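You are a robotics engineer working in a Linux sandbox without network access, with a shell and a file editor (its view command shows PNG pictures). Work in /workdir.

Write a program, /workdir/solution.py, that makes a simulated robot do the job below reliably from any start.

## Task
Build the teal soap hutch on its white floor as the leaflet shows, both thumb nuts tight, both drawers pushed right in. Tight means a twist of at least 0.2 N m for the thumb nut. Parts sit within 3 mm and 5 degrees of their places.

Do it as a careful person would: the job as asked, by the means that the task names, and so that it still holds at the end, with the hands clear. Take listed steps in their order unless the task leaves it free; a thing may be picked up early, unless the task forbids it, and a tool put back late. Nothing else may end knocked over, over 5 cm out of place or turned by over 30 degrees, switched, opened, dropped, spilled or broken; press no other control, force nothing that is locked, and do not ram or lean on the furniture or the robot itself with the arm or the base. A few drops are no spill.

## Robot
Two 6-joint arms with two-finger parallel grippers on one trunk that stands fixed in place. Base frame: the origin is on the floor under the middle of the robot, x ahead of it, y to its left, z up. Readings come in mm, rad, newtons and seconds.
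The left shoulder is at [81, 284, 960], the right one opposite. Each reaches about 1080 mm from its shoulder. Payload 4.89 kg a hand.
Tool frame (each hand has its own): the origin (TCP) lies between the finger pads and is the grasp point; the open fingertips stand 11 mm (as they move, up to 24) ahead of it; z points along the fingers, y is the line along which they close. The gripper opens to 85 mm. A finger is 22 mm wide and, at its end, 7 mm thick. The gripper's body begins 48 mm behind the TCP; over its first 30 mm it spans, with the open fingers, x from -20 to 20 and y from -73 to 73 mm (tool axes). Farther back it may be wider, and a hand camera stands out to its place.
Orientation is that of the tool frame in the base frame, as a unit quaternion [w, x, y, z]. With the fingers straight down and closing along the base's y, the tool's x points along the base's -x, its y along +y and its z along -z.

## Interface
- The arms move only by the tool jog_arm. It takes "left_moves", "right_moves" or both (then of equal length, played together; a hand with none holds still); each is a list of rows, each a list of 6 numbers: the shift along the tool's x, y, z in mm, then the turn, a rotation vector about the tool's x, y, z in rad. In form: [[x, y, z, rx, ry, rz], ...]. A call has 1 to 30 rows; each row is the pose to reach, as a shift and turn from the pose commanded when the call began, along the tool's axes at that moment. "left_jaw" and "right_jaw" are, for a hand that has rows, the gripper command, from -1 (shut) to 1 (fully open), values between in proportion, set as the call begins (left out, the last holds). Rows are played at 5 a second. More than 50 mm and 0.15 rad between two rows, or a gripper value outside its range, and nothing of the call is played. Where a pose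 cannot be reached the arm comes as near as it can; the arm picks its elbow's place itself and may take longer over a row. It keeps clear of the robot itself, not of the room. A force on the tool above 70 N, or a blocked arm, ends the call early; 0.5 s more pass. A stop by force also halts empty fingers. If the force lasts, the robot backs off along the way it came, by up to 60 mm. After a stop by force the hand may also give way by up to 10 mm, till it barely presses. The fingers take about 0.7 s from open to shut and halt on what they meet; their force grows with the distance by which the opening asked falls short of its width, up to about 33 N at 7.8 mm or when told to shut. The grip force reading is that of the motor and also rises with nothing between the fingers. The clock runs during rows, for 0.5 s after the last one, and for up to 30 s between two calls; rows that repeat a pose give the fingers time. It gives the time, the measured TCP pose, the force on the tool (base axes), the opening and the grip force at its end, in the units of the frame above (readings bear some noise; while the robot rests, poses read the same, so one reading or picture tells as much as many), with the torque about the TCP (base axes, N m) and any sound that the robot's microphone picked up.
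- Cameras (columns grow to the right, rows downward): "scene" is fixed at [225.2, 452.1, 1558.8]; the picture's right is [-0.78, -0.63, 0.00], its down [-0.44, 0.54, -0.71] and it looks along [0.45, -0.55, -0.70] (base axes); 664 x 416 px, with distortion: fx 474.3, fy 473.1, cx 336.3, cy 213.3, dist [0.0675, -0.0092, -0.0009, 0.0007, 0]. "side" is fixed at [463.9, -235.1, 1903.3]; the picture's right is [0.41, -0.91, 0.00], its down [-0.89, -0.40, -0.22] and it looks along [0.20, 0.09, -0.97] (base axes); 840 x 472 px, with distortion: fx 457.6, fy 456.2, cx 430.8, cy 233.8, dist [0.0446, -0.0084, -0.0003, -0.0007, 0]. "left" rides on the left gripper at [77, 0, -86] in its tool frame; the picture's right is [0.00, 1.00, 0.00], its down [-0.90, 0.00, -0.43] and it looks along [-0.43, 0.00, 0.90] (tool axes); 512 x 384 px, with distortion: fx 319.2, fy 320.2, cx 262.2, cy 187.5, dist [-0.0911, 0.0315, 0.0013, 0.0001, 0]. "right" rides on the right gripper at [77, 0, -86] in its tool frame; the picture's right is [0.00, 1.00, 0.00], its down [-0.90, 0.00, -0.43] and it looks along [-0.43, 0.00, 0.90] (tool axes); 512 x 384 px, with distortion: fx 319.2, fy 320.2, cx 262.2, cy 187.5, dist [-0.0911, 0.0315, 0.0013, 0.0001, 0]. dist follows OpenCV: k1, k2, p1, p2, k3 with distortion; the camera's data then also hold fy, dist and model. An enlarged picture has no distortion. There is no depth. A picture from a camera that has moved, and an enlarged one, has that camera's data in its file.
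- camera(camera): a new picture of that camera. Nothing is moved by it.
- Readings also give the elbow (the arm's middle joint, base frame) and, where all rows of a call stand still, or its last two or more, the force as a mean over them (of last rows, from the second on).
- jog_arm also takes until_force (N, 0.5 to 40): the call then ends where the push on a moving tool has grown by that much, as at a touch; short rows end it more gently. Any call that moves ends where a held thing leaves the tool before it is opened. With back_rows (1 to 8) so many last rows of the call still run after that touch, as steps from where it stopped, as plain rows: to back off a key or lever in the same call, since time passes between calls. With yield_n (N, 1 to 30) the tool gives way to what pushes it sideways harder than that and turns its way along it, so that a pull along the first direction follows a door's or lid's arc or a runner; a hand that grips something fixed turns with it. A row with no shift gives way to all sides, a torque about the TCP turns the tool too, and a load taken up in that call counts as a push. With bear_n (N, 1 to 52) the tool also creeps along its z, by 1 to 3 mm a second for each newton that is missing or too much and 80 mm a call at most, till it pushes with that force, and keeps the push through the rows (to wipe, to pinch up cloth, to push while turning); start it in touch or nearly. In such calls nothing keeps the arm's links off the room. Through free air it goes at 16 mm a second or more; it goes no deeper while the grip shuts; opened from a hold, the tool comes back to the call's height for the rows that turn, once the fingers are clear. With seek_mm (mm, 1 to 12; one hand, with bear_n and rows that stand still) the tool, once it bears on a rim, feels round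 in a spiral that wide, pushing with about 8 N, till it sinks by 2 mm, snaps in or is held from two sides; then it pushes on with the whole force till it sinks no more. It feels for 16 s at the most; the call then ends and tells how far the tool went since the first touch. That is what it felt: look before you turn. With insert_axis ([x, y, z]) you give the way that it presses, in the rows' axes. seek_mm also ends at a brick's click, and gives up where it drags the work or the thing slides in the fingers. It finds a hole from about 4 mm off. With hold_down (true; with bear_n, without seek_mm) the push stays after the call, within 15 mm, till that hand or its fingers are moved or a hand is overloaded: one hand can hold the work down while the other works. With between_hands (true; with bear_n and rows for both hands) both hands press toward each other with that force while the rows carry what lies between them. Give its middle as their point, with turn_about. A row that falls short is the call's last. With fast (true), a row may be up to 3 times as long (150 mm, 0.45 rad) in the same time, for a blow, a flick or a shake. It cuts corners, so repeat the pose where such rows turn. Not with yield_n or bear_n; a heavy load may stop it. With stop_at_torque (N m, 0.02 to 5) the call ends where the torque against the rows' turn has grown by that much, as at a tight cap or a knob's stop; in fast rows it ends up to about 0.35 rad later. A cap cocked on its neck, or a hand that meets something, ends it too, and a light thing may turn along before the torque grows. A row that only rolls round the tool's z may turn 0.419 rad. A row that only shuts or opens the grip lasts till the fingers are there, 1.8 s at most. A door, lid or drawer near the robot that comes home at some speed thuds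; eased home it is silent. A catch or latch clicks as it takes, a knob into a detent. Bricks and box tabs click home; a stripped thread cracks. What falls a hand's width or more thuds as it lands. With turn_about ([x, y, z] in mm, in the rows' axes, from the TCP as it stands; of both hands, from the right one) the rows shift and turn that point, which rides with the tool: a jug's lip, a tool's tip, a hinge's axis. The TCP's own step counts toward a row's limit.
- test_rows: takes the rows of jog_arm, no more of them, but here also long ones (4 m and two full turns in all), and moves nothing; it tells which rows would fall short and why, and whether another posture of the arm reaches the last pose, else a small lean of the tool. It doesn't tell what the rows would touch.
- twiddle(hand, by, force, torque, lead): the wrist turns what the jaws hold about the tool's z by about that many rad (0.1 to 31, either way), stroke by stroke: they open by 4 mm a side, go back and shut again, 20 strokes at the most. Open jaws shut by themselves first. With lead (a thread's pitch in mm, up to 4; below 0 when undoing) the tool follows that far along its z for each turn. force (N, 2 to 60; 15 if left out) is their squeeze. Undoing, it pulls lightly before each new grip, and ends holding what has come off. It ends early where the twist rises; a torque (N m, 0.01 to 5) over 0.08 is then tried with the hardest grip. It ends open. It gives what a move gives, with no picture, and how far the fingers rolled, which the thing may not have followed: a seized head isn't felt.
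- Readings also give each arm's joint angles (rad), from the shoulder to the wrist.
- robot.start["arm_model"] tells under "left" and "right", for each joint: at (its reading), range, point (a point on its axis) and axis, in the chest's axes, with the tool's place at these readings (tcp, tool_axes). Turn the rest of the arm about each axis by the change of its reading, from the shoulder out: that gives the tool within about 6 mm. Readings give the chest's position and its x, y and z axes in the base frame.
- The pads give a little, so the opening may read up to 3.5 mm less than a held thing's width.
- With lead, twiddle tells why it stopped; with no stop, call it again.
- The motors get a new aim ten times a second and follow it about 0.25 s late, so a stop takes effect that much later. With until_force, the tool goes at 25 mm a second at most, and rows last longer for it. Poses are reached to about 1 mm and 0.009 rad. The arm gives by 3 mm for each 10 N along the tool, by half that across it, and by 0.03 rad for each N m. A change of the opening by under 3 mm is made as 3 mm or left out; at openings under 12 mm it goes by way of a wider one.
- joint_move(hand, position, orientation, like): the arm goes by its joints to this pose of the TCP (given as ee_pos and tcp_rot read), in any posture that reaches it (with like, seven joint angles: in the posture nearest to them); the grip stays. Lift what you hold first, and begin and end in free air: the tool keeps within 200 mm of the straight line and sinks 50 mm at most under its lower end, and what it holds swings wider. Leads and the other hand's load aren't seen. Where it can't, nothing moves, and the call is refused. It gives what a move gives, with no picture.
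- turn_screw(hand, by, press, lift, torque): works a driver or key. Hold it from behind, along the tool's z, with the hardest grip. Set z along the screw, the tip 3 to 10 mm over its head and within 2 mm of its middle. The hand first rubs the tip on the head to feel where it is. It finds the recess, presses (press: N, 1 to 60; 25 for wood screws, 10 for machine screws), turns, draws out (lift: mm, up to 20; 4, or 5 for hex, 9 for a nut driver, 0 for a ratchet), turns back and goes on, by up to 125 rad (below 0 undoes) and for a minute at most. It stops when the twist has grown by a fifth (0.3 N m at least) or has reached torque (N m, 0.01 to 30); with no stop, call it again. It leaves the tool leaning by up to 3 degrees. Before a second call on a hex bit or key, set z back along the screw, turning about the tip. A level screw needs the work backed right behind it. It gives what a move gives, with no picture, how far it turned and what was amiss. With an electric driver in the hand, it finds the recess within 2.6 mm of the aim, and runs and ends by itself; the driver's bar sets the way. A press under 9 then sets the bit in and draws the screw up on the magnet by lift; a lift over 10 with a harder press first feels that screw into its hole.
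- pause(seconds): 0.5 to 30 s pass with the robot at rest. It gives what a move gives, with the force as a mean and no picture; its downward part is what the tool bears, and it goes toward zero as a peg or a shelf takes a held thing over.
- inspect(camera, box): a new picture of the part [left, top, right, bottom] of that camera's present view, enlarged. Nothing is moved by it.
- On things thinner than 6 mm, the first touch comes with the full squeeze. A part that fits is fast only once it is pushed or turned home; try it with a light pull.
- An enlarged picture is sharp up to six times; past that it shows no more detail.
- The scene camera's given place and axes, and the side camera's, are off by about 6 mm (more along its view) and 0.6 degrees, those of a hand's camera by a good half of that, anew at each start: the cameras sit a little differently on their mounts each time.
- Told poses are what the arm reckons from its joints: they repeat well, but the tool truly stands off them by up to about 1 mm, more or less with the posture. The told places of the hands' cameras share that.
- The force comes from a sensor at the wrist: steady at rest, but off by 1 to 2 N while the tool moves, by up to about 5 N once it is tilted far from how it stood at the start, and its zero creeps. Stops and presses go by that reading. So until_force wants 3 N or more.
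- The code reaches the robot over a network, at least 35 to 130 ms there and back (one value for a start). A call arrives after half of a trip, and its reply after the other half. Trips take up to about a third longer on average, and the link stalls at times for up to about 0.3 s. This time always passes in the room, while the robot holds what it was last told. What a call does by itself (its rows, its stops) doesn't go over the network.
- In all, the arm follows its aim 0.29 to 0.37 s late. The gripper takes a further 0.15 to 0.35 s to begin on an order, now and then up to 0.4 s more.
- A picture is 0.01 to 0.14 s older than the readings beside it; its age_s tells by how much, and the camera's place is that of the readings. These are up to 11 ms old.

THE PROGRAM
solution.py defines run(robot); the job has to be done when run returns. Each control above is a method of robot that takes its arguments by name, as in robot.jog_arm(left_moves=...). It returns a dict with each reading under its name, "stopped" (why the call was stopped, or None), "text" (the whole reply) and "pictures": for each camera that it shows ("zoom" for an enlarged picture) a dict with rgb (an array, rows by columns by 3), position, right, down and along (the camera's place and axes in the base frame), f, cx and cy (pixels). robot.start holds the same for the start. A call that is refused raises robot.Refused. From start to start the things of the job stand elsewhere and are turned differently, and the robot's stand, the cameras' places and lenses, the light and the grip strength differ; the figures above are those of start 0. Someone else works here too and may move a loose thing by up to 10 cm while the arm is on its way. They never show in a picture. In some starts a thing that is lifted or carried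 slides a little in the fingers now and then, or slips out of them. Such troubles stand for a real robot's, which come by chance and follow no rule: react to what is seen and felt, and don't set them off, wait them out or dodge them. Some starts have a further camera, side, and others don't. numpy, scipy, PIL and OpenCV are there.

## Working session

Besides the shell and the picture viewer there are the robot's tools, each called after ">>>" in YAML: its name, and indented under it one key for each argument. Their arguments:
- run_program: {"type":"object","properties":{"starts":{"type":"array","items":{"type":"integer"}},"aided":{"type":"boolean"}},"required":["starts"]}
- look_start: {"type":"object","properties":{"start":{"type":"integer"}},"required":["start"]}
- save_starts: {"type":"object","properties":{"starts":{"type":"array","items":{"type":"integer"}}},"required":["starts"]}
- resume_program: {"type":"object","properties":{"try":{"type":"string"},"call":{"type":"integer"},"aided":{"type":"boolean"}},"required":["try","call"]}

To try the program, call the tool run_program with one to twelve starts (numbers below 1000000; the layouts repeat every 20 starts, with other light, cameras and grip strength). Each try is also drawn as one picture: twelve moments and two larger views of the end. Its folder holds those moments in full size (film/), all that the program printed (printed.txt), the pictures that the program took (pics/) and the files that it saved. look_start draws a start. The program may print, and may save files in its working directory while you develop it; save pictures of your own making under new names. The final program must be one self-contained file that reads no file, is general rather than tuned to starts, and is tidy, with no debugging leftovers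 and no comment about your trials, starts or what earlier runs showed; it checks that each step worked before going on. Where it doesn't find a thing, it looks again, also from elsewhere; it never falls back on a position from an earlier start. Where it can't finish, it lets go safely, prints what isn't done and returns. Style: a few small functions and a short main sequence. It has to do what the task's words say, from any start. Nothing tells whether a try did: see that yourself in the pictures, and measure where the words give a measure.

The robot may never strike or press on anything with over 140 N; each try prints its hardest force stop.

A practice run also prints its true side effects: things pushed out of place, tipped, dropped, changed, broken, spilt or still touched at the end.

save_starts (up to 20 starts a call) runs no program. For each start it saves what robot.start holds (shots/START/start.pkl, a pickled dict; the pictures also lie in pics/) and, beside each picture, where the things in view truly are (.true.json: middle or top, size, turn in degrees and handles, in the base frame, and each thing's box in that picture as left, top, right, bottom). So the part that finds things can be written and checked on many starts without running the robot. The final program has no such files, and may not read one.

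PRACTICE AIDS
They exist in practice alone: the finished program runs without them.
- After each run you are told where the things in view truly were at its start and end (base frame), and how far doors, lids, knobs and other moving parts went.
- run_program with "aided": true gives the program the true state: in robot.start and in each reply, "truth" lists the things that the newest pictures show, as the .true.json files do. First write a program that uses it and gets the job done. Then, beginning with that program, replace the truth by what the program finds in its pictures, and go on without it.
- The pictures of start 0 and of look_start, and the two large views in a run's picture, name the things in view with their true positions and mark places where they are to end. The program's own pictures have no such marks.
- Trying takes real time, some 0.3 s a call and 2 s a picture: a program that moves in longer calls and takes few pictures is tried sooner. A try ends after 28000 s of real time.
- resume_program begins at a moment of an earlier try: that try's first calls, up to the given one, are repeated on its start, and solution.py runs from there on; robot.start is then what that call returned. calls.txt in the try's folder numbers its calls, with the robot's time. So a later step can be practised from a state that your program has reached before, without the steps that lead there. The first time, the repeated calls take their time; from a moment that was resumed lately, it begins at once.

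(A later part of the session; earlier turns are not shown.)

```bash
cd /workdir; cat src/f_build.py src/zdev.py; cat build.py; cat tmp/lg.sh tmp/cat.py tmp/rp.py tmp/sub.py
```

```text
# ---------------------------------------------------------------- taking a part

def glance(cell, arm, part):
    """Measures with one picture where the part lies; tells whether it is still there."""
    spread = LYING * [0.5, 0.5, 1, 50, 50, 0.5]
    score, pose = likeness([arm.snap(part.points())], part, cell.others(part), spread, wobble=(0.1, 0.0003))
    if score > SEEN:
        part.pose = pose
    return score > SEEN


def grasp(arm, grip):
    """Shuts the fingers; tells whether the part is between them."""
    arm.jaws(0)
    return abs(arm.opening - grip.width + 1) < 3.5


def take(cell, plan, part):
    arm, grip = plan.arm, plan.take @ plan.grip.pose
    arm.travel(part.pose @ grip @ shift(z=-STAND_OFF), wider(plan.grip))
    if not glance(cell, arm, part):
        raise Trouble(f"the {part.name} is not where it was")
    arm.slide(part.pose @ grip @ shift(z=-48))
    arm.slide(part.pose @ grip, 5, until_force=8)
    if not grasp(arm, plan.grip):
        arm.jaws(wider(plan.grip))
        raise Trouble(f"the fingers missed the {part.name}")
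    part.pose = part.pose @ plan.take
    arm.load, arm.grip = part, inv(part.pose) @ arm.pose
    arm.slide(shift(z=part.rise) @ arm.aim, 10)


# ---------------------------------------------------------------- putting a part in

SNUG = np.array([1.5, 1.5, 1.5, 0.006, 0.006, 0.006])
NUDGES = [(0, 0), (0, 0), (0, 1), (0, -1), (1, 0), (-1, 0)]


def surroundings(part, poses):
    """Points that a picture has to hold to show a part in these poses with what is next to it."""
    rim = part.corners + 15 * np.sign(part.corners - part.corners.mean(0))
    return np.vstack([placed(pose, rim) for pose in poses])


def offset(part, pose):
    """How far the part lies from a pose, at its worst point."""
    return min(np.linalg.norm(part.points() - part.at(pose @ alike).points(), axis=1).max() for alike in part.alike)


def observe(plan, part, along):
    """Takes the other hand's camera to the front or the side of the goal, whichever looks more nearly along a line."""
    arm, way = plan.arm, plan.way
    sight = max((X, -arm.other.side * Y), key=lambda sight: abs(sight @ along))
    arm.other.watch(surroundings(part, [part.pose, plan.goal.pose]), sight - 0.6 * Z,
                    keep_off=[pose @ arm.grip for pose in way.held + way.after])


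def measure(cell, plan, part, guesses, thorough=False):
    """Measures the part against the things that take it; tells whether it was seen.

    Guesses are poses with their spreads, the likeliest first. Both cameras take a picture;
    to be thorough the free one takes another from a right angle.
    """
    points, free = surroundings(part, [pose for pose, _ in guesses]), plan.arm.other
    pictures = [plan.arm.snap(points), free.snap(points)]
    if thorough:
        observe(plan, part, pictures[1].pose[:3, 0])
        pictures.append(free.snap(points))
    fit(pictures, cell.things, {}, cell.hutch, wobble=(2, 0.003))
    mates, options = [thing for thing in cell.hutch if thing.name in plan.goal.mates], []
    for pose, spread in guesses:
        score, pose = likeness(pictures, part.at(pose), cell.others(part), spread, mates, wobble=(0.7, 0.001))
        options.append((score - 0.05 * bool(options), pose))
        if options[0][0] > 0.85:
            break
    score, part.pose = max(options, key=lambda option: option[0])
    return score > 0.7 * SEEN


def measure_grip(cell, plan, thorough=False):
    """Finds how the load sits in the fingers: as before, or slid along the pads. Gives by how much that changed."""
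    arm, part = plan.arm, plan.arm.load
    across, before = np.abs(arm.grip[:3, 1]), part.pose
    slid = np.r_[5 - 3.5 * across, 0.005 + 0.06 * across]
    measure(cell, plan, part, [(before, SNUG), *((shift(z=-fall) @ before, slid) for fall in (3, 15))], thorough)
    arm.grip = inv(part.pose) @ arm.pose
    return offset(part, before)


def line_up(cell, plan):
    """Holds the load right at the start of its way in; gives that way."""
    arm = plan.arm
    measure_grip(cell, plan)
    point = placed(arm.grip @ inv(plan.grip.pose), plan.grip.point)
    way = best_way(cell, arm, arm.load, plan.grip._replace(pose=arm.grip, point=point), plan.goal)
    for _ in range(3):
        arm.slide(way.held[0] @ arm.grip, 8)
        if measure_grip(cell, plan, thorough=True) < 3:
            break
    return way


def follow(arm, poses):
    """Leads the load gently through the poses; gives those that it got to."""
    for k, pose in enumerate(poses):
        stride = np.clip(apart(arm.load.pose, pose)[0] / 10, 1.2, 5)
        if arm.slide(pose @ arm.grip, stride, until_force=7) and offset(arm.load, pose) > 2.5:
            return poses[:k]
    return poses


def put_in(cell, plan, part):
    arm = plan.arm
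    arm.travel(READY @ plan.way.held[0] @ arm.grip)
    observe(plan, part, arm.pose[:3, 1])
    for nudge in NUDGES:
        way = line_up(cell, plan)
        reached = follow(arm, [shift(*nudge) @ pose for pose in way.held])
        if len(reached) == len(way.held) and plan.goal.finish(cell, plan, way):
            arm.slide(arm.aim @ shift(z=-40), 5, until_force=5)
            if not measure(cell, plan, part, [(plan.goal.pose, SNUG), (part.pose, 4 * SNUG)]):
                raise Trouble(f"the {part.name} is not where it was put")
            return
        for pose in [*reached[::-1], READY @ way.held[0]]:
            arm.slide(pose @ arm.grip, 8)
    raise Trouble(f"the {part.name} does not go in")


# ---------------------------------------------------------------- the last touch for each kind of part

def set_down(cell, plan, way):
    arm = plan.arm
    arm.slide(shift(z=-14) @ arm.aim, 1.2, until_force=4)
    arm.load = None
    arm.jaws(wider(plan.grip))
    return True


def stand_up(cell, plan, way):
    """Pushes the leaning panel upright, so that it slides down its grooves; if it stays up, holds it again."""
    arm, part, leaning = plan.arm, plan.arm.load, plan.arm.aim
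    home, arm.load = plan.goal.pose, None
    arm.jaws(LOOSE)
    arm.slide(way.after[0] @ arm.grip, 3, until_force=5)
    measure(cell, plan, part, [(home, SNUG), (home @ shift(z=CHEEK_HEIGHT), 4 * SNUG)])
    if offset(part, home) < 50:
        return True
    arm.slide(leaning, 3, until_force=5)
    if not grasp(arm, plan.grip):
        raise Trouble("the back panel is stuck in its grooves")
    arm.load, part.pose = part, arm.pose @ inv(arm.grip)
    return False


def screw_on(cell, plan, way):
    """Turns the nut down, stroke by stroke, till two strokes running meet the full twist."""
    arm, part = plan.arm, plan.arm.load
    arm.slide(shift(z=-6) @ arm.aim, 1, until_force=4)
    stroke = [a @ twist(step_between(a, b) * k / 4) @ arm.grip for a, b in zip(way.after, way.after[1:]) for k in range(4)]
    rise, arm.load, stops = shift(z=part.pose[2, 3] - way.after[0][2, 3] - 1), None, 0
    for _ in range(int(3600 / apart(stroke[0], stroke[-1])[1])):
        stopped = arm.play([arm.aim] * 3 + [rise @ pose for pose in stroke], 0, stop_at_torque=0.3)
        if arm.opening < plan.grip.width - 6:
            break
        stops, rise = stops + 1 if stopped and "torque" in stopped else 0, SAME
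        if stops == 2:
            part.pose = way.after[0]
            arm.jaws(wider(plan.grip))
            return True
        here = min(range(len(stroke)), key=lambda k: apart(stroke[k], arm.aim)[1])
        arm.play([arm.aim] * 3 + stroke[here::-1], wider(plan.grip))
        arm.sync()
    arm.jaws(wider(plan.grip))
    raise Trouble("the thumb nut does not get tight")


def push_home(cell, plan, way):
    """Lets the drawer go, half way in, and eases it home with the fingertips, one on each side of its knob."""
    arm, part, options = plan.arm, plan.arm.load, []
    set_down(cell, plan, way)
    arm.slide(arm.aim @ shift(z=-45), 10)
    for grip in pinches([(-80, 0, 24)], 0, 26, range(30, 71, 10)):
        near = [shift(-18) @ part.pose @ grip.pose, shift(-8) @ plan.goal.pose @ grip.pose]
        options.append((strain(arm, near, near, wider(grip), cell.obstacles(part)) + 99 * (near[0][0, 2] < 0), near, grip))
    _, near, grip = min(options, key=lambda option: option[0])
    arm.travel(near[0] @ shift(z=-20), wider(grip))
    arm.slide(near[0], 10)
    arm.slide(near[1], 3, until_force=8)
    arm.slide(shift(16) @ arm.aim, 1.2, until_force=8)
    part.pose = plan.goal.pose
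    return True


# ---------------------------------------------------------------- the job

def move(cell, plan, part):
    take(cell, plan, part)
    put_in(cell, plan, part)


def recover(cell, arm, part):
    """Draws the empty hand back and finds the part again."""
    arm.slide(arm.aim @ shift(z=-45), 5, until_force=5)
    search(cell, part)


def build_in(cell, part):
    """Gets the part into its place, starting afresh from wherever a mishap leaves it."""
    plan = None
    for _ in range(4):
        try:
            if not (plan and plan.arm.load):
                plan = choose(cell, part, part.home) or detour(cell, part)
                take(cell, plan, part)
            put_in(cell, plan, part)
        except Trouble as trouble:
            print(trouble)
            if plan is None:
                raise
            if not plan.arm.load:
                recover(cell, plan.arm, part)
        if not plan.arm.load and offset(part, part.home.pose) < 4:
            part.pose = part.home.pose
            return cell.hutch.append(part)
    raise Trouble(f"the {part.name} is not in its place")


def make_room(cell, parts):
    """Moves the roof if it lies so close to the floor that the growing hutch would bar the way to it."""
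    k = [part.name for part in parts].index("roof")
    with imagined({part: part.home.pose for part in parts[:k]}):
        plan = choose(cell, parts[k], parts[k].home, 40)
    if plan is None:
        move(cell, detour(cell, parts[k], parts[:k]), parts[k])


def run(robot):
    cell = Cell(robot)
    parts = find_all(cell)
    make_room(cell, parts)
    for part in parts:
        build_in(cell, part)
    for arm in cell.arms:
        arm.travel(arm.rest, WIDE)


# ================= dev harness
import pickle, base64, time, traceback, os
np.set_printoptions(precision=1, suppress=True, linewidth=200)
DEG = np.array([1, 1, 1, 57.3, 57.3, 57.3])
def fmt(v, n=1): return "[" + " ".join(f"{x:.{n}f}" for x in np.ravel(v)) + "]"
class Counted:
    def __init__(s, robot, n=0): s.robot, s.n, s.start, s.Refused, s.truth, s.last = robot, n, robot.start, robot.Refused, [], None
    def __getattr__(s, name):
        def f(**kw):
            s.n += 1; r = getattr(s.robot, name)(**kw); s.truth = r.get("truth", s.truth)
            if name == "inspect": s.last = r["pictures"]["zoom"]["rgb"]
            return r
        return f
R = None; EVENTS = []; DUMP = True
_call = Arm.call
def call_logged(self, control, **o):
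    try: st = _call(self, control, **o)
    except Trouble as e:
        print(f"  #{R.n} LOST {e} at {fmt(self.pose[:3, 3])} ", [l for l in self.cell.reading['text'].split("\n") if "heard" in l]); EVENTS.append(f"LOST#{R.n}"); raise
    rows = o.get(self.name + "_moves", [[0] * 6])
    ex = {k: (np.round(v, 2).tolist()) for k, v in o.items() if not k.endswith("_moves") and k != "hand"}
    extra = [l for l in self.cell.reading["text"].split("\n") if not any(l.startswith(w) for w in ("stopped", "t:", "left_", "right_", "chest", "truth", "left joints", "right joints"))]
    print(f"  #{R.n} t{self.cell.reading['t']:.0f} {self.name[0]} n{len(rows)} {fmt(np.array(rows[-1]) * DEG)} {ex or ''} -> {fmt(self.pose[:3, 3])} F{fmt(self.read('ft_force'))} T{fmt(self.read('ft_torque'), 2)} o{self.opening:.1f} g{float(self.read('gripper_force')):.0f} {(st or '')[:22] + (st or '')[28:75]} {' '.join(extra).replace('approached as far as the arm can', '')[:200]}")
    return st
Arm.call = call_logged
_snap = Arm.snap
def snap_logged(self, points=None):
    p = _snap(self, points); p.rgb, p.n = R.last, R.n
    if DUMP: pickle.dump(dict(png=cv2.imencode(".jpg", p.rgb, [1, 97])[1], f=p.f, centre=p.centre, pose=p.pose, hands=[(a.opening, a.pose) for a in self.cell.arms], things=[(t.name, t.pose, t in self.cell.hutch) for t in self.cell.things], truth=R.truth), open(f"snap{R.n:04d}.pkl", "wb"))
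    return p
Arm.snap = snap_logged
def overlay(p, things, scene, k=1):
    im = p.rgb[:, :, ::-1].copy(); r = render(p, things + [t for t in scene if t not in things])
    for t in things:
        pts, px, ac, st, ap = outline(p, t, r)
        if not len(pts): continue
        o, w = nearest_peaks(contrast(p, px, ac, st, 4), np.zeros(len(px)), 0.8)
        for q, ww in zip(px, w):
            u, v = np.round(q).astype(int); im[v, u] = (0, 255, 0) if ww > 0.2 else (0, 0, 255)
    return im[::-1, ::-1]
_fit = fit; FITS = {}
def fit(pictures, scene, spreads, anchors=(), *a, **kw):
    before = {t: t.pose for t in spreads}; pb = [p.pose for p in pictures]
    out = _fit(pictures, scene, spreads, anchors, *a, **kw)
    if len(pictures) <= 3:
        print(f"  fit#{R.n}", *[f"{t.name} {out[0][t]:.2f} moved{fmt(step_between(before[t], t.pose) * DEG)}" for t in spreads], "cams", *[fmt(np.array(apart(a, p.pose)), 2) for a, p in zip(pb, pictures)])
        FITS[R.n] = max(FITS.get(R.n, 0), sum(out[0][t] for t in spreads))
        if spreads and FITS[R.n] == sum(out[0][t] for t in spreads): cv2.imwrite(f"fit{R.n:04d}.jpg", np.hstack([overlay(p, [*spreads, *anchors], scene) for p in pictures]), [1, 92])
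    return out
_choose = choose
def choose(cell, part, *a):
    t0 = time.time(); pl = _choose(cell, part, *a)
    if len(a) < 2: print(f" plan {part.name}:", pl and f"{pl.arm.name} cost {pl.cost:.1f} pt {fmt(pl.grip.point, 0)} tilt {np.degrees(np.arccos(-pl.grip.pose[2, 2])):.0f} lean {np.degrees(np.arccos(min(1, pl.way.held[0][2, 2]))):.0f}", f"{time.time() - t0:.1f}s")
    return pl
_cands = candidates
def candidates(cell, survey, thing, *a):
    c = _cands(cell, survey, thing, *a)
    print(f" cands {thing.name}:", *[f"{s:.2f}@{fmt(p[:3, 3], 0)}{np.degrees(np.arctan2(p[1, 0], p[0, 0])):.0f}" for s, p in c[:3]])
    return c
def all_parts():
    return [*[dowel(h) for h in HOLES], cheek("right cheek", -1), cheek("left cheek", 1), panel(), shelf(), rod(), roof(), nut(-1), nut(1), drawer(1), drawer(-1)]
def save_state(cell, parts, k):
    st = dict(span=cell.span, n=R.n, k=k, poses=[p.pose for p in parts], floor=cell.floor.pose, strip=[t.pose for t in cell.things if t.name == "dowel strip"][0], fences=[(t.name, t.boxes, t.pose) for t in cell.fences],
              arms=[(a.mount, a.camera, a.lens.f, a.lens.centre) for a in cell.arms])
    open(f"state{k}.json", "w").write(__import__("json").dumps(base64.b64encode(pickle.dumps(st)).decode()))
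def load_state(robot, st):
    blank = dict(f=320, cx=256, cy=192, rgb=np.zeros((384, 512, 3)), position=[0, 0, 0], right=X, down=Y, along=Z)
    robot.start = dict(robot.start, pictures=dict(left=blank, right=blank)); cell = Cell(robot); parts = all_parts()
    for a, v in zip(cell.arms, st["arms"]): a.mount, a.camera, a.lens.f, a.lens.centre = v
    for p, P in zip(parts, st["poses"]): p.pose = P
    cell.floor.pose = st["floor"]; cell.things = [cell.floor, Thing("dowel strip", strip_shape(()), st["strip"]), *parts]; cell.hutch += parts[:st["k"]]
    cell.fences = [Thing(n, [box("wood", *b.T) for b in bs], P) for n, bs, P in st["fences"]]
    settle(cell, parts); cell.span = st.get("span", cell.span)
    return cell, parts
_recover = recover
def recover(cell, arm, part):
    EVENTS.append(f"rec {part.name[:7]}#{R.n}"); return _recover(cell, arm, part)
_follow = follow
def follow(arm, poses):
    r = _follow(arm, poses)
    if len(r) < len(poses): EVENTS.append(f"jam {arm.load.name[:7]}#{R.n}")
    return r
_likeness = likeness
def likeness(pictures, *a, **k):
    r = _likeness(pictures, *a, **k)
    if len(pictures) <= 3: print(f"     like {r[0]:.2f}")
    return r
TN = {"dowel": "hutch dowel", "shelf": "divided shelf", "rod": "gallery rod", "roof": "hutch roof", "drawer": "token drawer", "floor": "hutch floor"}
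def true_of(t, pose=None):
    c = placed(t.pose if pose is None else pose, [0, 0, 14.75] if t.name == "floor" else t.corners.mean(0)); L = [q for q in (R.truth or []) if q["name"] == TN.get(t.name, t.name)]
    q = min(L, key=lambda q: np.linalg.norm(c - q["centre"]), default=None)
    return (np.full(3, np.nan), None) if q is None else (c - q["centre"], q)
_measure = measure
def measure(cell, plan, part, *a, **k):
    r = _measure(cell, plan, part, *a, **k); e, q = true_of(part); m = [true_of(t)[0] for t in cell.hutch if t.name in plan.goal.mates]
    m = [x for x in m if np.isfinite(x).all()]
    if q: print(f"  meas#{R.n} {part.name} {'held' if plan.arm.load else 'free'} err {fmt(e)} rel {fmt(e - np.mean(m, 0)) if m else ''} tilt {q['tilt']} yaw {q['yaw']} vs goal {fmt(step_between(plan.goal.pose, part.pose) * DEG)}")
    return r
_search = search
def search(cell, part):
    try: return _search(cell, part)
    finally: print("  truth", [(q["centre"], q["yaw"], q["tilt"]) for q in R.truth or [] if q["name"] == TN.get(part.name, part.name)], "mine", fmt(placed(part.pose, part.corners.mean(0))))
def run(robot):
    global R
    st = pickle.loads(base64.b64decode(STATE)) if STATE else None
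    R = Counted(robot, st["n"] if st else 0); summary = []; t0 = time.time()
    try:
        if st: cell, parts = load_state(R, st)
        else:
            cell = Cell(R); parts = find_all(cell)
            print(f"floor {fmt(step_between(SAME, cell.floor.pose) * DEG)} mounts " + " ".join(fmt(step_between(SAME, a.mount) * DEG) for a in cell.arms))
            print("== -1 room"); make_room(cell, parts)
        for k in range(st["k"] if st else 0, UPTO):
            save_state(cell, parts, k); n0 = R.n; print(f"== {k} {parts[k].name} from call {R.n}")
            build_in(cell, parts[k])
            summary.append(f"{k}#{n0}:{offset(parts[k], parts[k].home.pose):.1f}")
        save_state(cell, parts, UPTO)
        for arm in cell.arms: arm.travel(arm.rest, WIDE)
        summary.append(f"end #{R.n}")
    except Exception as e:
        summary.append(f"FAILED #{R.n} " + "".join(traceback.format_exception(e)[-2:])[-260:])
    print((" " * 60 + "\n") * 0 + " " * 60 * PAD + "\n" + " ".join(summary), "|", ", ".join(EVENTS), f"real {time.time() - t0:.0f}s")
#!/usr/bin/env python
# build.py final | dev [upto] [run_dir k] [extra.py]
import sys,glob,json,pickle,base64
fs=sorted([f for f in glob.glob('/workdir/src/*.py') if 'zdev' not in f],key=lambda f:f.replace('_','0'))
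s=''.join(open(f).read() for f in fs)
if sys.argv[1]=='dev':
    a=[x for x in sys.argv[2:] if not x.endswith('.py')]; upto=int(a[0]) if a else 14; st=''
    if len(a)>1:
        st=json.load(open(glob.glob(f'/workdir/runs/{a[1]}/**/state{a[2]}.json',recursive=True)[0])); print('resume at call',pickle.loads(base64.b64decode(st))['n'])
    s+=f'\nSTATE={st!r}\nUPTO={upto}\nPAD=45\n'+open('/workdir/src/zdev.py').read()
    for x in sys.argv[2:]:
        if x.endswith('.py'): s+='\n'+open(x).read()
compile(s,'solution.py','exec'); open('/workdir/solution.py','w').write(s); print(len(s.splitlines()),'lines')
#!/bin/bash
# lg.sh run from [to] [pattern]: log between steps
awk -v a="$2" -v b="${3:-$2}" '/^== /{on=($2>=a && $2<=b)} on' /workdir/runs/$1/printed.txt | grep -E "${4:-.}" | grep -v '^ *$' | sed "s/-0\.0\([] ]\)/0\1/g; s/\([[ ]\)0\.0\([] ]\)/\10\2/g; s/ 0\.0\([] ]\)/ 0\1/g; s/'//g; s/left_//g; s/right_//g" | cut -c1-${W:-175}
import sys,cv2,numpy as np
# cat.py run n n n ... -> tmp/m1.png (fit pictures, 3 tiles a row)
t=[]
for n in sys.argv[2:]:
    a=cv2.imread(f'/workdir/runs/{sys.argv[1]}/fit{int(n):04d}.jpg')
    for k in range(a.shape[1]//512):
        b=a[:,512*k:512*k+512].copy(); cv2.putText(b,n,(4,14),0,.5,(0,255,255),1); t.append(b)
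c=3 if len(t)!=4 and len(t)>2 else min(2,len(t))
while len(t)%c: t.append(t[0]*0)
cv2.imwrite('/workdir/tmp/m1.png',np.vstack([np.hstack(t[i:i+c]) for i in range(0,len(t),c)]))
from lib import *
import os
def make(name,k):
    return {'floor':lambda:Thing('floor',floor_shape()),'dowel strip':lambda:Thing(name,strip_shape(())),'dowel':lambda:dowel((0,0)),'right cheek':lambda:cheek(name,-1),'left cheek':lambda:cheek(name,1),'back panel':panel,'shelf':shelf,'rod':rod,'roof':roof,'thumb nut':lambda:nut(1),'drawer':lambda:drawer(1)}[name]()
def load(run,*ns):
    pics=[]
    for n in ns:
        d=pickle.load(open(f'/workdir/runs/{run}/snap{n:04d}.pkl','rb')); rgb=cv2.imdecode(d['png'],1); P=d['pose']
        p=Picture(dict(f=d['f'],cx=d['centre'][0],cy=d['centre'][1],position=P[:3,3],right=P[:3,0],down=P[:3,1],along=P[:3,2],rgb=rgb),SAME)
        p.rgb=rgb; p.hands=[gripper(round(o)).at(P) for o,P in d['hands']]; p.tools=d['hands']; pics.append(p)
    things,hutch=[],[]
    for k,(name,P,h) in enumerate(d['things']):
        if name=='jig': continue
        t=make(name,k); t.pose=P; things.append(t)
        if h: hutch.append(t)
    return pics,things,hutch
def overlay(p, things, scene):
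    im = p.rgb[:, :, ::-1].copy(); r = render(p, things + [t for t in scene if t not in things])
    for t in things:
        pts, px, ac, st, ap = outline(p, t, r)
        if not len(pts): continue
        o, w = nearest_peaks(contrast(p, px, ac, st, 4), np.zeros(len(px)), 0.8)
        for q, ww in zip(px, w):
            u, v = np.round(q).astype(int); im[v, u] = (0, 255, 0) if ww > 0.2 else (0, 0, 255)
    return np.ascontiguousarray(im[::-1, ::-1])
def wire(p,im,t,col=(255,255,0)):
    for a,b,_,_ in t.edges:
        px,d=p.project(placed(t.pose,[a,b]))
        if d.min()>20: px=(p.size-1-px); cv2.line(im,tuple(np.round(px[0]*8).astype(int)),tuple(np.round(px[1]*8).astype(int)),col,1,cv2.LINE_AA,3)
def sheet(ims,c=3,out='/workdir/tmp/m1.png'):
    ims=list(ims)
    while len(ims)%c: ims.append(ims[0]*0)
    cv2.imwrite(out,np.vstack([np.hstack(ims[i:i+c]) for i in range(0,len(ims),c)]))
DEG=np.array([1,1,1,57.3,57.3,57.3])
def sub(f, a, b, n=1):
    f=f if f.startswith('/') else '/workdir/'+f
    s=open(f).read(); assert s.count(a)>=1, (f,a); open(f,'w').write(s.replace(a,b) if n==0 else s.replace(a,b,n))
def between(f,a,b,new):
    f='/workdir/'+f; s=open(f).read(); i=s.index(a); j=s.index(b,i+1) if b else len(s); open(f,'w').write(s[:i]+new+s[j:])
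```

```bash
cd /workdir; ls runs/022_start20 | head -30; ls runs/022_start20/film | head -20; for s in 20 21 27 29 32 36 38 42; do echo "--- $s"; grep -v '^ *$' runs/022_start$s/printed.txt | tail -4 | cut -c1-400; done
```

```text
calls.txt
film
film.png
fit0008.jpg
fit0028.jpg
fit0036.jpg
fit0043.jpg
fit0051.jpg
fit0053.jpg
fit0061.jpg
fit0066.jpg
fit0074.jpg
fit0076.jpg
fit0084.jpg
fit0089.jpg
fit0097.jpg
fit0099.jpg
fit0108.jpg
fit0113.jpg
fit0121.jpg
fit0125.jpg
fit0133.jpg
fit0138.jpg
fit0146.jpg
fit0148.jpg
fit0156.jpg
fit0161.jpg
fit0169.jpg
fit0172.jpg
fit0180.jpg
00_0s.png
01_49s.png
02_73s.png
03_99s.png
04_127s.png
05_149s.png
06_197s.png
07_233s.png
08_291s.png
09_345s.png
10_435s.png
11_501s.png
--- 20
0#26:0.0 1#51:0.0 2#74:0.0 3#97:0.0 4#121:0.0 5#146:0.0 6#169:0.0 7#195:0.0 FAILED #220   File "solution.py", line 937, in detour
    raise Trouble(f"no hand gets at the {part.name}")
<run_path>.Trouble: no hand gets at the rod
 |  real 863s
--- 21
0#26:0.0 1#57:0.0 2#85:0.0 3#110:0.0 4#135:0.0 5#160:0.0 6#183:0.0 7#214:0.0 8#239:0.0 9#264:0.0 10#287:0.0 FAILED #446   File "solution.py", line 1272, in build_in
    raise Trouble(f"the {part.name} is not in its place")
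<run_path>.Trouble: the thumb nut is not in its place
 | jam thumb n#305, jam thumb n#316, jam thumb n#390, rec thumb n#410, rec thumb n#419, rec thumb n#428, rec thumb n#437 real 2288s
--- 27
0#26:0.0 1#59:0.0 2#83:0.0 3#106:0.0 4#131:0.0 5#154:0.0 6#178:0.0 FAILED #268   File "solution.py", line 974, in find
    raise Trouble(f"the {thing.name} was not found")
<run_path>.Trouble: the shelf was not found
 | jam dowel#43, rec shelf#259 real 1035s
--- 29
FAILED #8   File "solution.py", line 974, in find
    raise Trouble(f"the {thing.name} was not found")
<run_path>.Trouble: the dowel strip was not found
 |  real 146s
--- 32
0#49:0.0 1#73:0.0 2#97:0.0 3#120:0.0 4#144:0.0 5#168:0.0 FAILED #229   File "solution.py", line 974, in find
    raise Trouble(f"the {thing.name} was not found")
<run_path>.Trouble: the back panel was not found
 | rec back pa#220 real 816s
--- 36
0#26:0.0 1#49:0.0 2#75:0.0 3#100:0.0 4#123:0.0 5#147:0.0 6#170:0.0 7#195:0.0 8#221:0.0 9#244:0.0 10#269:0.0 FAILED #525   File "solution.py", line 1272, in build_in
    raise Trouble(f"the {part.name} is not in its place")
<run_path>.Trouble: the thumb nut is not in its place
 | jam thumb n#287, jam thumb n#298, jam thumb n#309, jam thumb n#320, jam thumb n#331, jam thumb n#342, jam thumb n#355, jam thumb n#366, jam thumb n#377, jam thumb n#388, jam thumb n#462, rec thumb n#483, rec thumb n#494, rec thumb n#505, rec thumb n#516 real 2185s
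--- 38
0#26:0.0 1#49:0.0 2#73:0.0 3#96:0.0 4#120:0.0 FAILED #161   File "solution.py", line 974, in find
    raise Trouble(f"the {thing.name} was not found")
<run_path>.Trouble: the left cheek was not found
 | LOST#152, rec left ch#152 real 579s
--- 42
FAILED #64   File "solution.py", line 1272, in build_in
    raise Trouble(f"the {part.name} is not in its place")
<run_path>.Trouble: the dowel is not in its place
 | rec dowel#28, rec dowel#37, rec dowel#46, rec dowel#55 real 664s
```

View /workdir/start0/pics/000_scene.png

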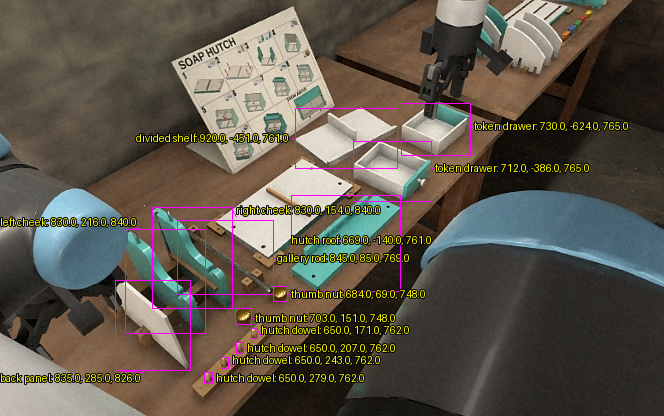

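```bash
cd /workdir; for s in 20 21 27 29 32 36 38 42; do echo "--- $s"; grep cands runs/022_start$s/printed.txt | head -12 | awk '{printf "%s ", $0}' | sed 's/cands //g; s/@\[[^]]*\][-0-9]*//g' | cut -c1-500; echo; done; W=170 tmp/lg.sh 022_start42 0 | head -30
```

```text
--- 20
 floor: 0.93 0.57 0.38  roof: 0.75 0.50 0.32  shelf: 0.89 0.42 0.37  drawer: 0.89 0.75 0.74  drawer: 0.75 0.74 0.55  back panel: 0.75 0.36 0.33  left cheek: 0.63 0.46 0.26  right cheek: 0.74 0.35 0.35  rod: 0.43 0.41 0.38  thumb nut: 0.81 0.78 0.23  thumb nut: 0.78 0.23 0.21  dowel strip: 0.62 0.62 0.48 

--- 21
 floor: 0.96 0.65 0.43  roof: 0.81 0.48 0.39  shelf: 0.91 0.90 0.53  drawer: 0.91 0.90 0.65  drawer: 0.90 0.64 0.40  back panel: 0.81 0.41 0.37  left cheek: 0.67 0.47 0.30  right cheek: 0.78 0.39 0.36  rod: 0.60 0.51 0.47  thumb nut: 0.73 0.67 0.24  thumb nut: 0.67 0.24 0.23  dowel strip: 0.50 0.44 0.37 

--- 27
 floor: 0.94 0.58 0.29  roof: 0.86 0.39 0.36  shelf: 0.93 0.57 0.43  drawer: 0.92 0.89 0.67  drawer: 0.89 0.67 0.39  back panel: 0.66 0.66 0.34  left cheek: 0.77 0.60 0.29  right cheek: 0.82 0.33 0.30  rod: 0.60 0.52 0.40  thumb nut: 0.81 0.67 0.25  thumb nut: 0.67 0.25 0.24  dowel strip: 0.50 0.40 0.34 

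--- 29
 floor: 0.93 0.61 0.41  roof: 0.82 0.39 0.35  shelf: 0.83 0.55 0.45  drawer: 0.93 0.89 0.69  drawer: 0.89 0.69 0.35  back panel: 0.71 0.70 0.30  left cheek: 0.59 0.46 0.34  right cheek: 0.72 0.36 0.34  rod: 0.63 0.46 0.40  thumb nut: 0.56 0.52 0.22  thumb nut: 0.52 0.22 0.22  dowel strip: 0.38 0.30 0.30 

--- 32
 floor: 0.91 0.52 0.30  roof: 0.94 0.46 0.37  shelf: 0.84 0.48 0.47  drawer: 0.93 0.89 0.67  drawer: 0.89 0.67 0.36  back panel: 0.72 0.71 0.38  left cheek: 0.66 0.60 0.36  right cheek: 0.78 0.41 0.28  rod: 0.62 0.53 0.51  thumb nut: 0.79 0.73 0.24  thumb nut: 0.73 0.24 0.23  dowel strip: 0.42 0.29 0.26 

--- 36
 floor: 0.93 0.60 0.45  roof: 0.96 0.45 0.39  shelf: 0.91 0.52 0.51  drawer: 0.89 0.89 0.66  drawer: 0.89 0.54 0.53  back panel: 0.85 0.40 0.39  left cheek: 0.67 0.45 0.40  right cheek: 0.76 0.49 0.44  rod: 0.75 0.60 0.57  thumb nut: 0.75 0.71 0.25  thumb nut: 0.71 0.25 0.25  dowel strip: 0.49 0.44 0.38 

--- 38
 floor: 0.93 0.62 0.40  roof: 0.74 0.46 0.35  shelf: 0.75 0.61 0.31  drawer: 0.88 0.73 0.73  drawer: 0.74 0.73 0.54  back panel: 0.67 0.57 0.32  left cheek: 0.52 0.51 0.38  right cheek: 0.75 0.41 0.39  rod: 0.71 0.45 0.44  thumb nut: 0.80 0.77 0.25  thumb nut: 0.77 0.25 0.20  dowel strip: 0.54 0.46 0.41 

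--- 42
 floor: 0.94 0.62 0.44  roof: 0.80 0.47 0.36  shelf: 0.78 0.78 0.62  drawer: 0.89 0.88 0.73  drawer: 0.88 0.73 0.34  back panel: 0.80 0.47 0.36  left cheek: 0.70 0.50 0.36  right cheek: 0.73 0.37 0.24  rod: 0.54 0.44 0.40  thumb nut: 0.69 0.53 0.22  thumb nut: 0.53 0.22 0.21  dowel strip: 0.45 0.39 0.34 

== 0 dowel from call 26
 plan dowel: right cost 2.2 pt [0 0 17] tilt 10 lean 0 2.4s
  #27 t92 r n30 [189.4 -21.4 -39.5 -55.7 8.1 -139.8] {jaw: -0.48} -> [661.3 206.6 855.8] F[-0.3 0.8 -0.1] T[-0.13 -0.04 0.04] o21.5 g0  
  fit#28 dowel 0.29 moved[-2.4 -0.7 0 0 -0.1 0] cams [0.01 0.00]
     like 0.28
the dowel is not where it was
  #29 t95 r n10 [0 0 -45.0 0 0 0] {until_force: 5} -> [661.4 199.2 900.4] F[0 1.2 -0.6] T[-0.18 0.00 0.00] o21.8 g0  
  #30 t98 l n9 [-180.4 -139.8 32.0 0 -1.9 0] {jaw: 1.0} -> [612.5 330.2 1159.7] F[0.6 -0.3 -0.8] T[0.03 0.04 0.02] o85.0 g0  
  #31 t102 r n18 [406.7 49.0 -335.4 17.1 -1.6 88.5] {jaw: 1.0} -> [612.9 -260.7 1159.2] F[0.5 0.7 -1.8] T[-0.08 0.05 0.00] o85.0 g0  
  #34 t105 r n10 [0 -299.8 -0.8 0.1 0 0] {jaw: 1.0} -> [612.0 -560.6 1159.7] F[-0.1 1.1 -1.6] T[-0.14 -0.01 -0.02] o85.0 g0  
  #35 t108 l n11 [-0.2 -300.1 -0.4 0.1 0 0] {jaw: 1.0} -> [613.2 30.4 1159.4] F[0.3 0.4 -0.3] T[-0.08 0.03 -0.01] o85.0 g0  
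 cands dowel: 0.53@[749 148 745]-0 0.52@[640 202 745]0 0.50@[748 119 745]-0
  truth [([650.0, 329.0, 762.0], -90.0, 0), ([650.0, 293.0, 762.0], -90.0, 0), ([650.0, 257.0, 762.0], -90.0, 0), ([650.0, 221.0, 762.0], -90.0, 0)] mine [748.7 147.6 762
 plan dowel: None 1.1s
no hand gets at the dowel
  #38 t141 r n9 [0 0 -45.0 0 0 0] {until_force: 5} -> [602.7 -560.2 1203.6] F[0.3 0 -2.4] T[0.01 0.00 -0.01] o85.0 g0  
  #39 t144 l n11 [-0.2 299.9 -0.3 0 -0.1 0] {jaw: 1.0} -> [612.8 330.2 1159.4] F[0.2 -0.3 -0.5] T[0.02 0.00 0.02] o85.0 g0  
  #40 t147 r n10 [0 300.2 44.9 0 0.1 -0.1] {jaw: 1.0} -> [613.2 -260.0 1159.7] F[0.6 -0.1 -1.5] T[0.03 0.05 0.01] o85.0 g0  
  #43 t150 r n10 [0.2 -300.0 -0.1 0 0 0] {jaw: 1.0} -> [612.0 -560.2 1159.8] F[0.4 1.2 -1.4] T[-0.15 0.03 -0.04] o85.0 g0  
  #44 t153 l n11 [-0.1 -300.1 0 0 0.1 0] {jaw: 1.0} -> [613.3 30.1 1159.6] F[0.7 -0.4 -0.8] T[0.05 0.06 0.02] o85.0 g0  
 cands dowel: 0.56@[749 148 745]-0 0.54@[750 120 745]-0 0.52@[641 336 745]0
  truth [([650.0, 329.0, 762.0], -90.0, 0), ([650.0, 293.0, 762.0], -90.0, 0), ([650.0, 257.0, 762.0], -90.0, 0), ([650.0, 221.0, 762.0], -90.0, 0)] mine [748.8 148.0 762
 plan dowel: None 1.0s
no hand gets at the dowel
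  #47 t186 r n9 [0 0 -45.0 0 0 0] {until_force: 5} -> [603.2 -559.8 1203.5] F[0.3 0.1 -2.4] T[0.01 -0.02 -0.02] o85.0 g0  
  #48 t189 l n11 [-0.1 300.0 0.1 0 0 0] {jaw: 1.0} -> [613.2 329.9 1159.8] F[0.4 -0.2 -0.7] T[0.01 0.02 0.01] o85.0 g0  
  #49 t192 r n10 [0.1 300.1 45.0 0 0.1 -0.1] {jaw: 1.0} -> [612.6 -259.9 1159.7] F[0.4 -0.3 -1.5] T[0.05 0.02 0.01] o85.0 g0  
  #52 t195 r n10 [-0.1 -300.0 0.1 0 -0.1 0] {jaw: 1.0} -> [612.5 -559.8 1158.9] F[0.6 0.7 -2.1] T[-0.08 0.06 -0.02] o85.0 g0  
  #53 t198 l n11 [0 -300.0 -0.3 0 0.1 0] {jaw: 1.0} -> [612.9 29.1 1160.2] F[0.2 -0.1 -0.7] T[-0.01 0.01 0.01] o85.0 g0  
 cands dowel: 0.61@[748 148 745]-0 0.57@[945 116 745]-0 0.57@[748 121 745]0
```

```bash
cd /workdir; for s in 20 21 27 32 36 38; do echo "--- $s"; grep -E "meas#" runs/022_start$s/printed.txt | grep -v dowel | sed 's/ vs goal.*//; s/meas//; s/right /r/; s/left /l/; s/ tilt / t/; s/ yaw / y/' | awk '{printf "%s;", $0}' | sed 's/  */ /g' | cut -c1-2300; echo; done
```

```text
--- 20
 #133 rcheek held err [0.7 1.4 -0.6] rel [0.2 0.6 -0.8] t0 y-90.0; #138 rcheek held err [0.5 1.0 -1.0] rel [-0.0 0.2 -1.2] t0 y-90.0; #146 rcheek free err [0.1 1.3 -0.5] rel [-0.3 0.3 -0.3] t0 y-90.0; #156 lcheek held err [-0.0 0.9 -1.6] rel [-0.5 -0.1 -1.4] t0 y-90.0; #161 lcheek held err [0.5 0.9 -1.5] rel [-0.0 -0.1 -1.3] t0 y-90.0; #169 lcheek free err [-1.6 0.9 0.4] rel [-2.1 -0.1 0.9] t0 y-90.0; #180 back panel held err [0.6 2.7 -1.0] rel [1.0 1.4 -0.9] t21 y-90.0; #185 back panel held err [1.2 2.5 -1.2] rel [1.6 1.2 -1.0] t21 y-90.0; #192 back panel free err [-0.1 1.9 -1.0] rel [-0.2 1.1 -0.9] t0 y-90.0; #195 back panel free err [-0.1 1.9 -1.8] rel [-0.2 1.1 -1.7] t0 y-90.0; #205 shelf held err [0.2 0.6 0.1] rel [0.0 -0.2 0.2] t0 y-90.0; #210 shelf held err [0.4 0.9 -0.5] rel [0.3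 0.1 -0.4] t0 y-90.0; #220 shelf free err [1.3 1.2 -0.0] rel [1.2 0.4 0.1] t0 y-90.0;

--- 21
 #147 rcheek held err [-1.5 0.3 -0.3] rel [-0.4 -0.0 -0.6] t0 y-90.0; #152 rcheek held err [-1.7 0.7 -0.4] rel [-0.5 0.3 -0.7] t0 y-90.0; #160 rcheek free err [-1.6 0.5 -0.5] rel [-0.4 0.1 -0.4] t0 y-90.0; #170 lcheek held err [-1.9 0.2 -1.1] rel [-0.7 -0.1 -1.1] t0 y-90.0; #175 lcheek held err [-1.2 0.1 -0.9] rel [-0.0 -0.2 -0.8] t0 y-90.0; #183 lcheek free err [-2.7 0.6 0.2] rel [-1.1 0.3 0.7] t0 y-90.0; #194 back panel held err [4.8 0.4 -1.4] rel [7.0 0.1 -1.3] t21 y-90.0; #199 back panel held err [-2.0 0.6 -0.5] rel [0.2 0.3 -0.5] t21 y-90.0; #204 back panel held err [-1.8 1.3 -0.0] rel [0.4 1.0 0.0] t21 y-90.0; #211 back panel free err [-2.6 -1.7 0.4] rel [-0.8 -2.5 0.4] t0 y-90.0; #214 back panel free err [-3.0 -1.8 0.6] rel [-1.2 -2.6 0.7] t0 y-90.0; #224 shelf held err [-1.5 0.5 -0.4] rel [0.2 -0.4 -0.3] t0 y-90.0; #229 shelf held err [-1.4 0.8 -0.6] rel [0.3 -0.0 -0.6] t0 y-90.0; #239 shelf free err [-1.3 0.4 -0.4] rel [-0.1 -0.4 -0.3] t0 y-90.0; #252 rod held err [-1.2 -0.3 -0.1] rel [0.0 -1.1 -0.1] t0 y90.0; #257 rod held err [-1.9 1.5 -0.1] rel [-0.7 0.6 -0.0] t0 y90.0; #264 rod free err [-2.5 0.2 0.1] rel [-1.3 -0.7 0.1] t0 y90.0; #274 roof held err [-1.2 -0.1 -0.6] rel [0.1 -0.9 -0.5] t0 y-90.0; #279 roof held err [-1.7 0.0 -1.0] rel [-0.5 -0.8 -0.9] t0 y-90.0; #287 roof free err [-2.4 0.6 -1.8] rel [-1.1 -0.2 -1.8] t0 y-90.0; #298 thumb nut held err [-0.3 1.2 -0.0] rel [1.0 0.3 0.0] t0 y-82.0; #303 thumb nut held err [0.6 -0.9 0.2] rel [1.8 -1.7 0.2] t0 y-97.0; #309 thumb nut held err [-1.2 0.3 -0.4] rel [0.0 -0.5 -0.3] t0 y-97.0; #314 thumb nut held err [-2.0 0.6 0.1] rel [-0.8 -0.3 0.1] t0 y-97.0; #320 thumb nut held err [-1.8 0.9 -0.6] rel [-0.6 0.0 -0.6] t0 y-97.0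; #325 thumb nut held err [-1.5 1.6 0.0] rel [-0.3 0.8 0.1] t0 y-82.0; #373 thumb nut free err [-1.4 1.2 -0.1] rel [-0.2 -0.2 -0.1] t0 y-111.0; #383 thumb nut held err [5.4 3.4 -1.3] rel [6.6 2.1 -1.2] t0 y149.0; #388 thumb nut held err [3.8 3.4 -1.0] rel [5.0 2.0 -1.0] t1 y149.0; #394 thumb nut held err [2.7 2.7 -1.1] rel [3.9 1.3 -1.0] t1 y149.0; #399 thumb nut held err [4.4 2.0 -1.9] rel [5.6 0.7 -1.9] t1 y149.0;

--- 27
 #141 rcheek held err [-1.4 1.4 -1.1] rel [-0.6 0.2 -1.6] t1 y-90.0; #146 rcheek held err [-1.4 1.5 -0.5] rel [-0.7 0.3 -1.0] t0 y-90.0; #154 rcheek free err [-1.7 1.9 -0.1] rel [-1.0 0.7 -0.2] t0 y-90.0; #165 lcheek held err [-1.4 0.8 -0.6] rel [-0.6 -0.3 -0.6] t0 y-90.0; #170 lcheek held err [-1.2 1.3 -0.7] rel [-0.5 0.1 -0.8] t0 y-90.0; #178 lcheek free err [-0.7 1.1 0.1] rel [0.1 -0.0 0.4] t0 y-90.0; #192 back panel held err [-1.5 1.2 0.8] rel [-0.2 0.0 0.6] t9 y90.0; #197 back panel held err [-1.5 1.1 0.7] rel [-0.1 -0.1 0.5] t9 y90.0; #204 back panel free err [-1.1 -0.2 1.2] rel [0.2 -1.4 1.1] t2 y90.0; #212 back panel held err [-1.9 0.9 -0.5] rel [-0.6 0.2 -0.7] t9 y90.0; #217 back panel held err [-0.5 1.2 1.1] rel [0.8 0.5 1.0] t9 y90.0; #224 back panel free err [-1.2 2.0 -0.1] rel [-0.4 0.8 -0.2] t0 y90.0; #227 back panel free err [-1.2 2.0 0.4] rel [-0.4 0.8 0.2] t0 y90.0; #238 shelf held err [-0.7 0.4 0.1] rel [0.1 -0.8 -0.0] t0 y-90.0; #243 shelf held err [-0.9 1.6 0.8] rel [-0.1 0.5 0.7] t0 y-90.0; #253 shelf free err [-5.2 0.4 30.8] rel [-3.8 -9.7 31.2] t14 y-90.0;

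--- 32
 #36 roof held err [0.1 0.5 -0.8] rel t0 y-90.0; #41 roof held err [0.6 -0.1 -0.5] rel t0 y-90.0; #49 roof free err [0.6 0.6 0.0] rel t0 y-90.0; #155 rcheek held err [-0.1 -0.2 -0.7] rel [0.1 -0.7 -1.0] t0 y-90.0; #160 rcheek held err [0.5 0.9 -0.9] rel [0.6 0.4 -1.3] t0 y-90.0; #168 rcheek free err [0.1 0.2 -0.4] rel [0.2 -0.1 -0.6] t0 y-90.0; #178 lcheek held err [0.5 0.7 -0.4] rel [0.6 0.4 -0.5] t0 y-90.0; #183 lcheek held err [-0.2 0.2 -1.3] rel [-0.1 -0.1 -1.4] t0 y-90.0; #191 lcheek free err [-0.1 0.5 -0.4] rel [0.0 0.2 -0.1] t0 y-90.0; #205 back panel held err [-0.2 1.0 0.5] rel [-0.1 0.5 0.5] t15 y90.0; #210 back panel held err [0.2 1.2 0.6] rel [0.4 0.7 0.7] t15 y90.0; #217 back panel free err [-85.4 -69.5 85.6] rel [-87.7 1.0 51.6] t94 y125.0; #220 back panel free err [-69.7 -67.6 84.4] rel [-72.5 38.4 12.0] t94 y125.0;

--- 36
 #134 rcheek held err [1.6 0.4 -1.1] rel [0.3 -0.6 -1.4] t0 y-90.0; #139 rcheek held err [1.4 0.2 -0.8] rel [0.1 -0.8 -1.1] t0 y-90.0; #147 rcheek free err [1.9 0.5 -0.4] rel [0.6 -0.3 -0.3] t0 y-90.0; #157 lcheek held err [1.6 0.8 -0.5] rel [0.3 0.0 -0.3] t0 y-90.0; #162 lcheek held err [1.7 0.8 -1.2] rel [0.4 -0.0 -1.1] t0 y-90.0; #170 lcheek free err [1.0 0.3 -0.0] rel [-0.3 -0.1 0.5] t0 y-90.0; #180 back panel held err [1.3 1.9 -0.6] rel [0.0 1.6 -0.5] t27 y-90.0; #185 back panel held err [1.5 1.9 -0.2] rel [0.2 1.6 -0.1] t27 y-90.0; #192 back panel free err [1.0 2.2 0.6] rel [-0.8 2.0 0.7] t0 y-90.0; #195 back panel free err [0.4 2.0 1.0] rel [-1.3 1.8 1.1] t0 y-90.0; #206 shelf held err [1.3 0.1 0.1] rel [-0.5 -0.1 0.2] t0 y-90.0; #211 shelf held err [1.0 0.3 0.0] rel [-0.7 0.0 0.1] t0 y-90.0; #221 shelf free err [2.2 0.2 -0.3] rel [0.5 -0.6 -0.2] t0 y-90.0; #232 rod held err [1.9 0.8 0.3] rel [0.2 0.1 0.4] t16 y-90.0; #237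 rod held err [2.3 0.4 -0.2] rel [0.5 -0.3 -0.1] t16 y-91.0; #244 rod free err [0.6 -0.4 -0.5] rel [-0.6 -1.1 -0.5] t16 y-90.0; #256 roof held err [1.4 0.8 -0.5] rel [0.1 0.1 -0.4] t4 y-90.0; #261 roof held err [1.8 0.2 -0.0] rel [0.6 -0.5 0.1] t4 y-90.0; #269 roof free err [2.0 -0.1 -1.1] rel [0.8 -0.3 -0.5] t0 y-90.0; #280 thumb nut held err [3.9 2.1 -1.1] rel [2.6 1.8 -0.5] t0 y-91.0; #285 thumb nut held err [4.6 1.0 -0.5] rel [3.3 0.8 0.1] t1 y-91.0; #291 thumb nut held err [4.0 0.7 -1.1] rel [2.7 -0.1 -1.0] t0 y-91.0; #296 thumb nut held err [4.1 0.5 -0.1] rel [2.8 -0.3 -0.0] t0 y-91.0; #302 thumb nut held err [4.2 0.2 0.2] rel [2.9 -1.0 0.7] t1 y-91.0; #307 thumb nut held err [1.7 0.9 0.4] rel [0.4 -0.3 1.0] t1 y-91.0; #313 thumb nut held err [2.3 0.4 -0.4] rel [1.1 0.2 0.2] t1 y-91.0; #318 thumb nut held err [4.4 0.5 -0.5] rel [3.1 0.3 0.1] t1 y-91.0; #324 thumb nut held err [4.1 -0.0 -0.0] rel [2.8 -1.3 0.0] t1 y-91.0; #329 thumb nut held err [4.3 0.5 -0.5] rel [3.1 -0.7 -0.4] t1 y-91.0; #335 thumb nut held err [5.2 1.6 -0.1] rel [4.0 0.4 0.0] t1 y-91.0; #340 thumb nut held err [4.3 1.8 -0.3] rel [3.1 0.6 -0.2] t1 y-91.0; #348 thumb nut held err [3.8 -0.6 0.2] rel [2.6 -0.8 0.8] t1 y-90.0; #353 thumb nut held err [4.0 -0.2 -0.8] rel [2.8 -0.4 -0.2] t1 y-90.0; #359 thumb nut held err [4.2 -0.0 -0.1] rel [3.0 -0.7 0.5] t1 y-90.0;

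--- 38
 #132 rcheek held err [-1.4 1.0 -0.8] rel [-0.2 -0.0 -1.2] t0 y-90.0; #137 rcheek held err [-0.6 0.5 -1.3] rel [0.6 -0.6 -1.6] t0 y-90.0; #145 rcheek free err [-0.6 0.8 -0.5] rel [0.3 -0.1 -0.5] t0 y-90.0;
```

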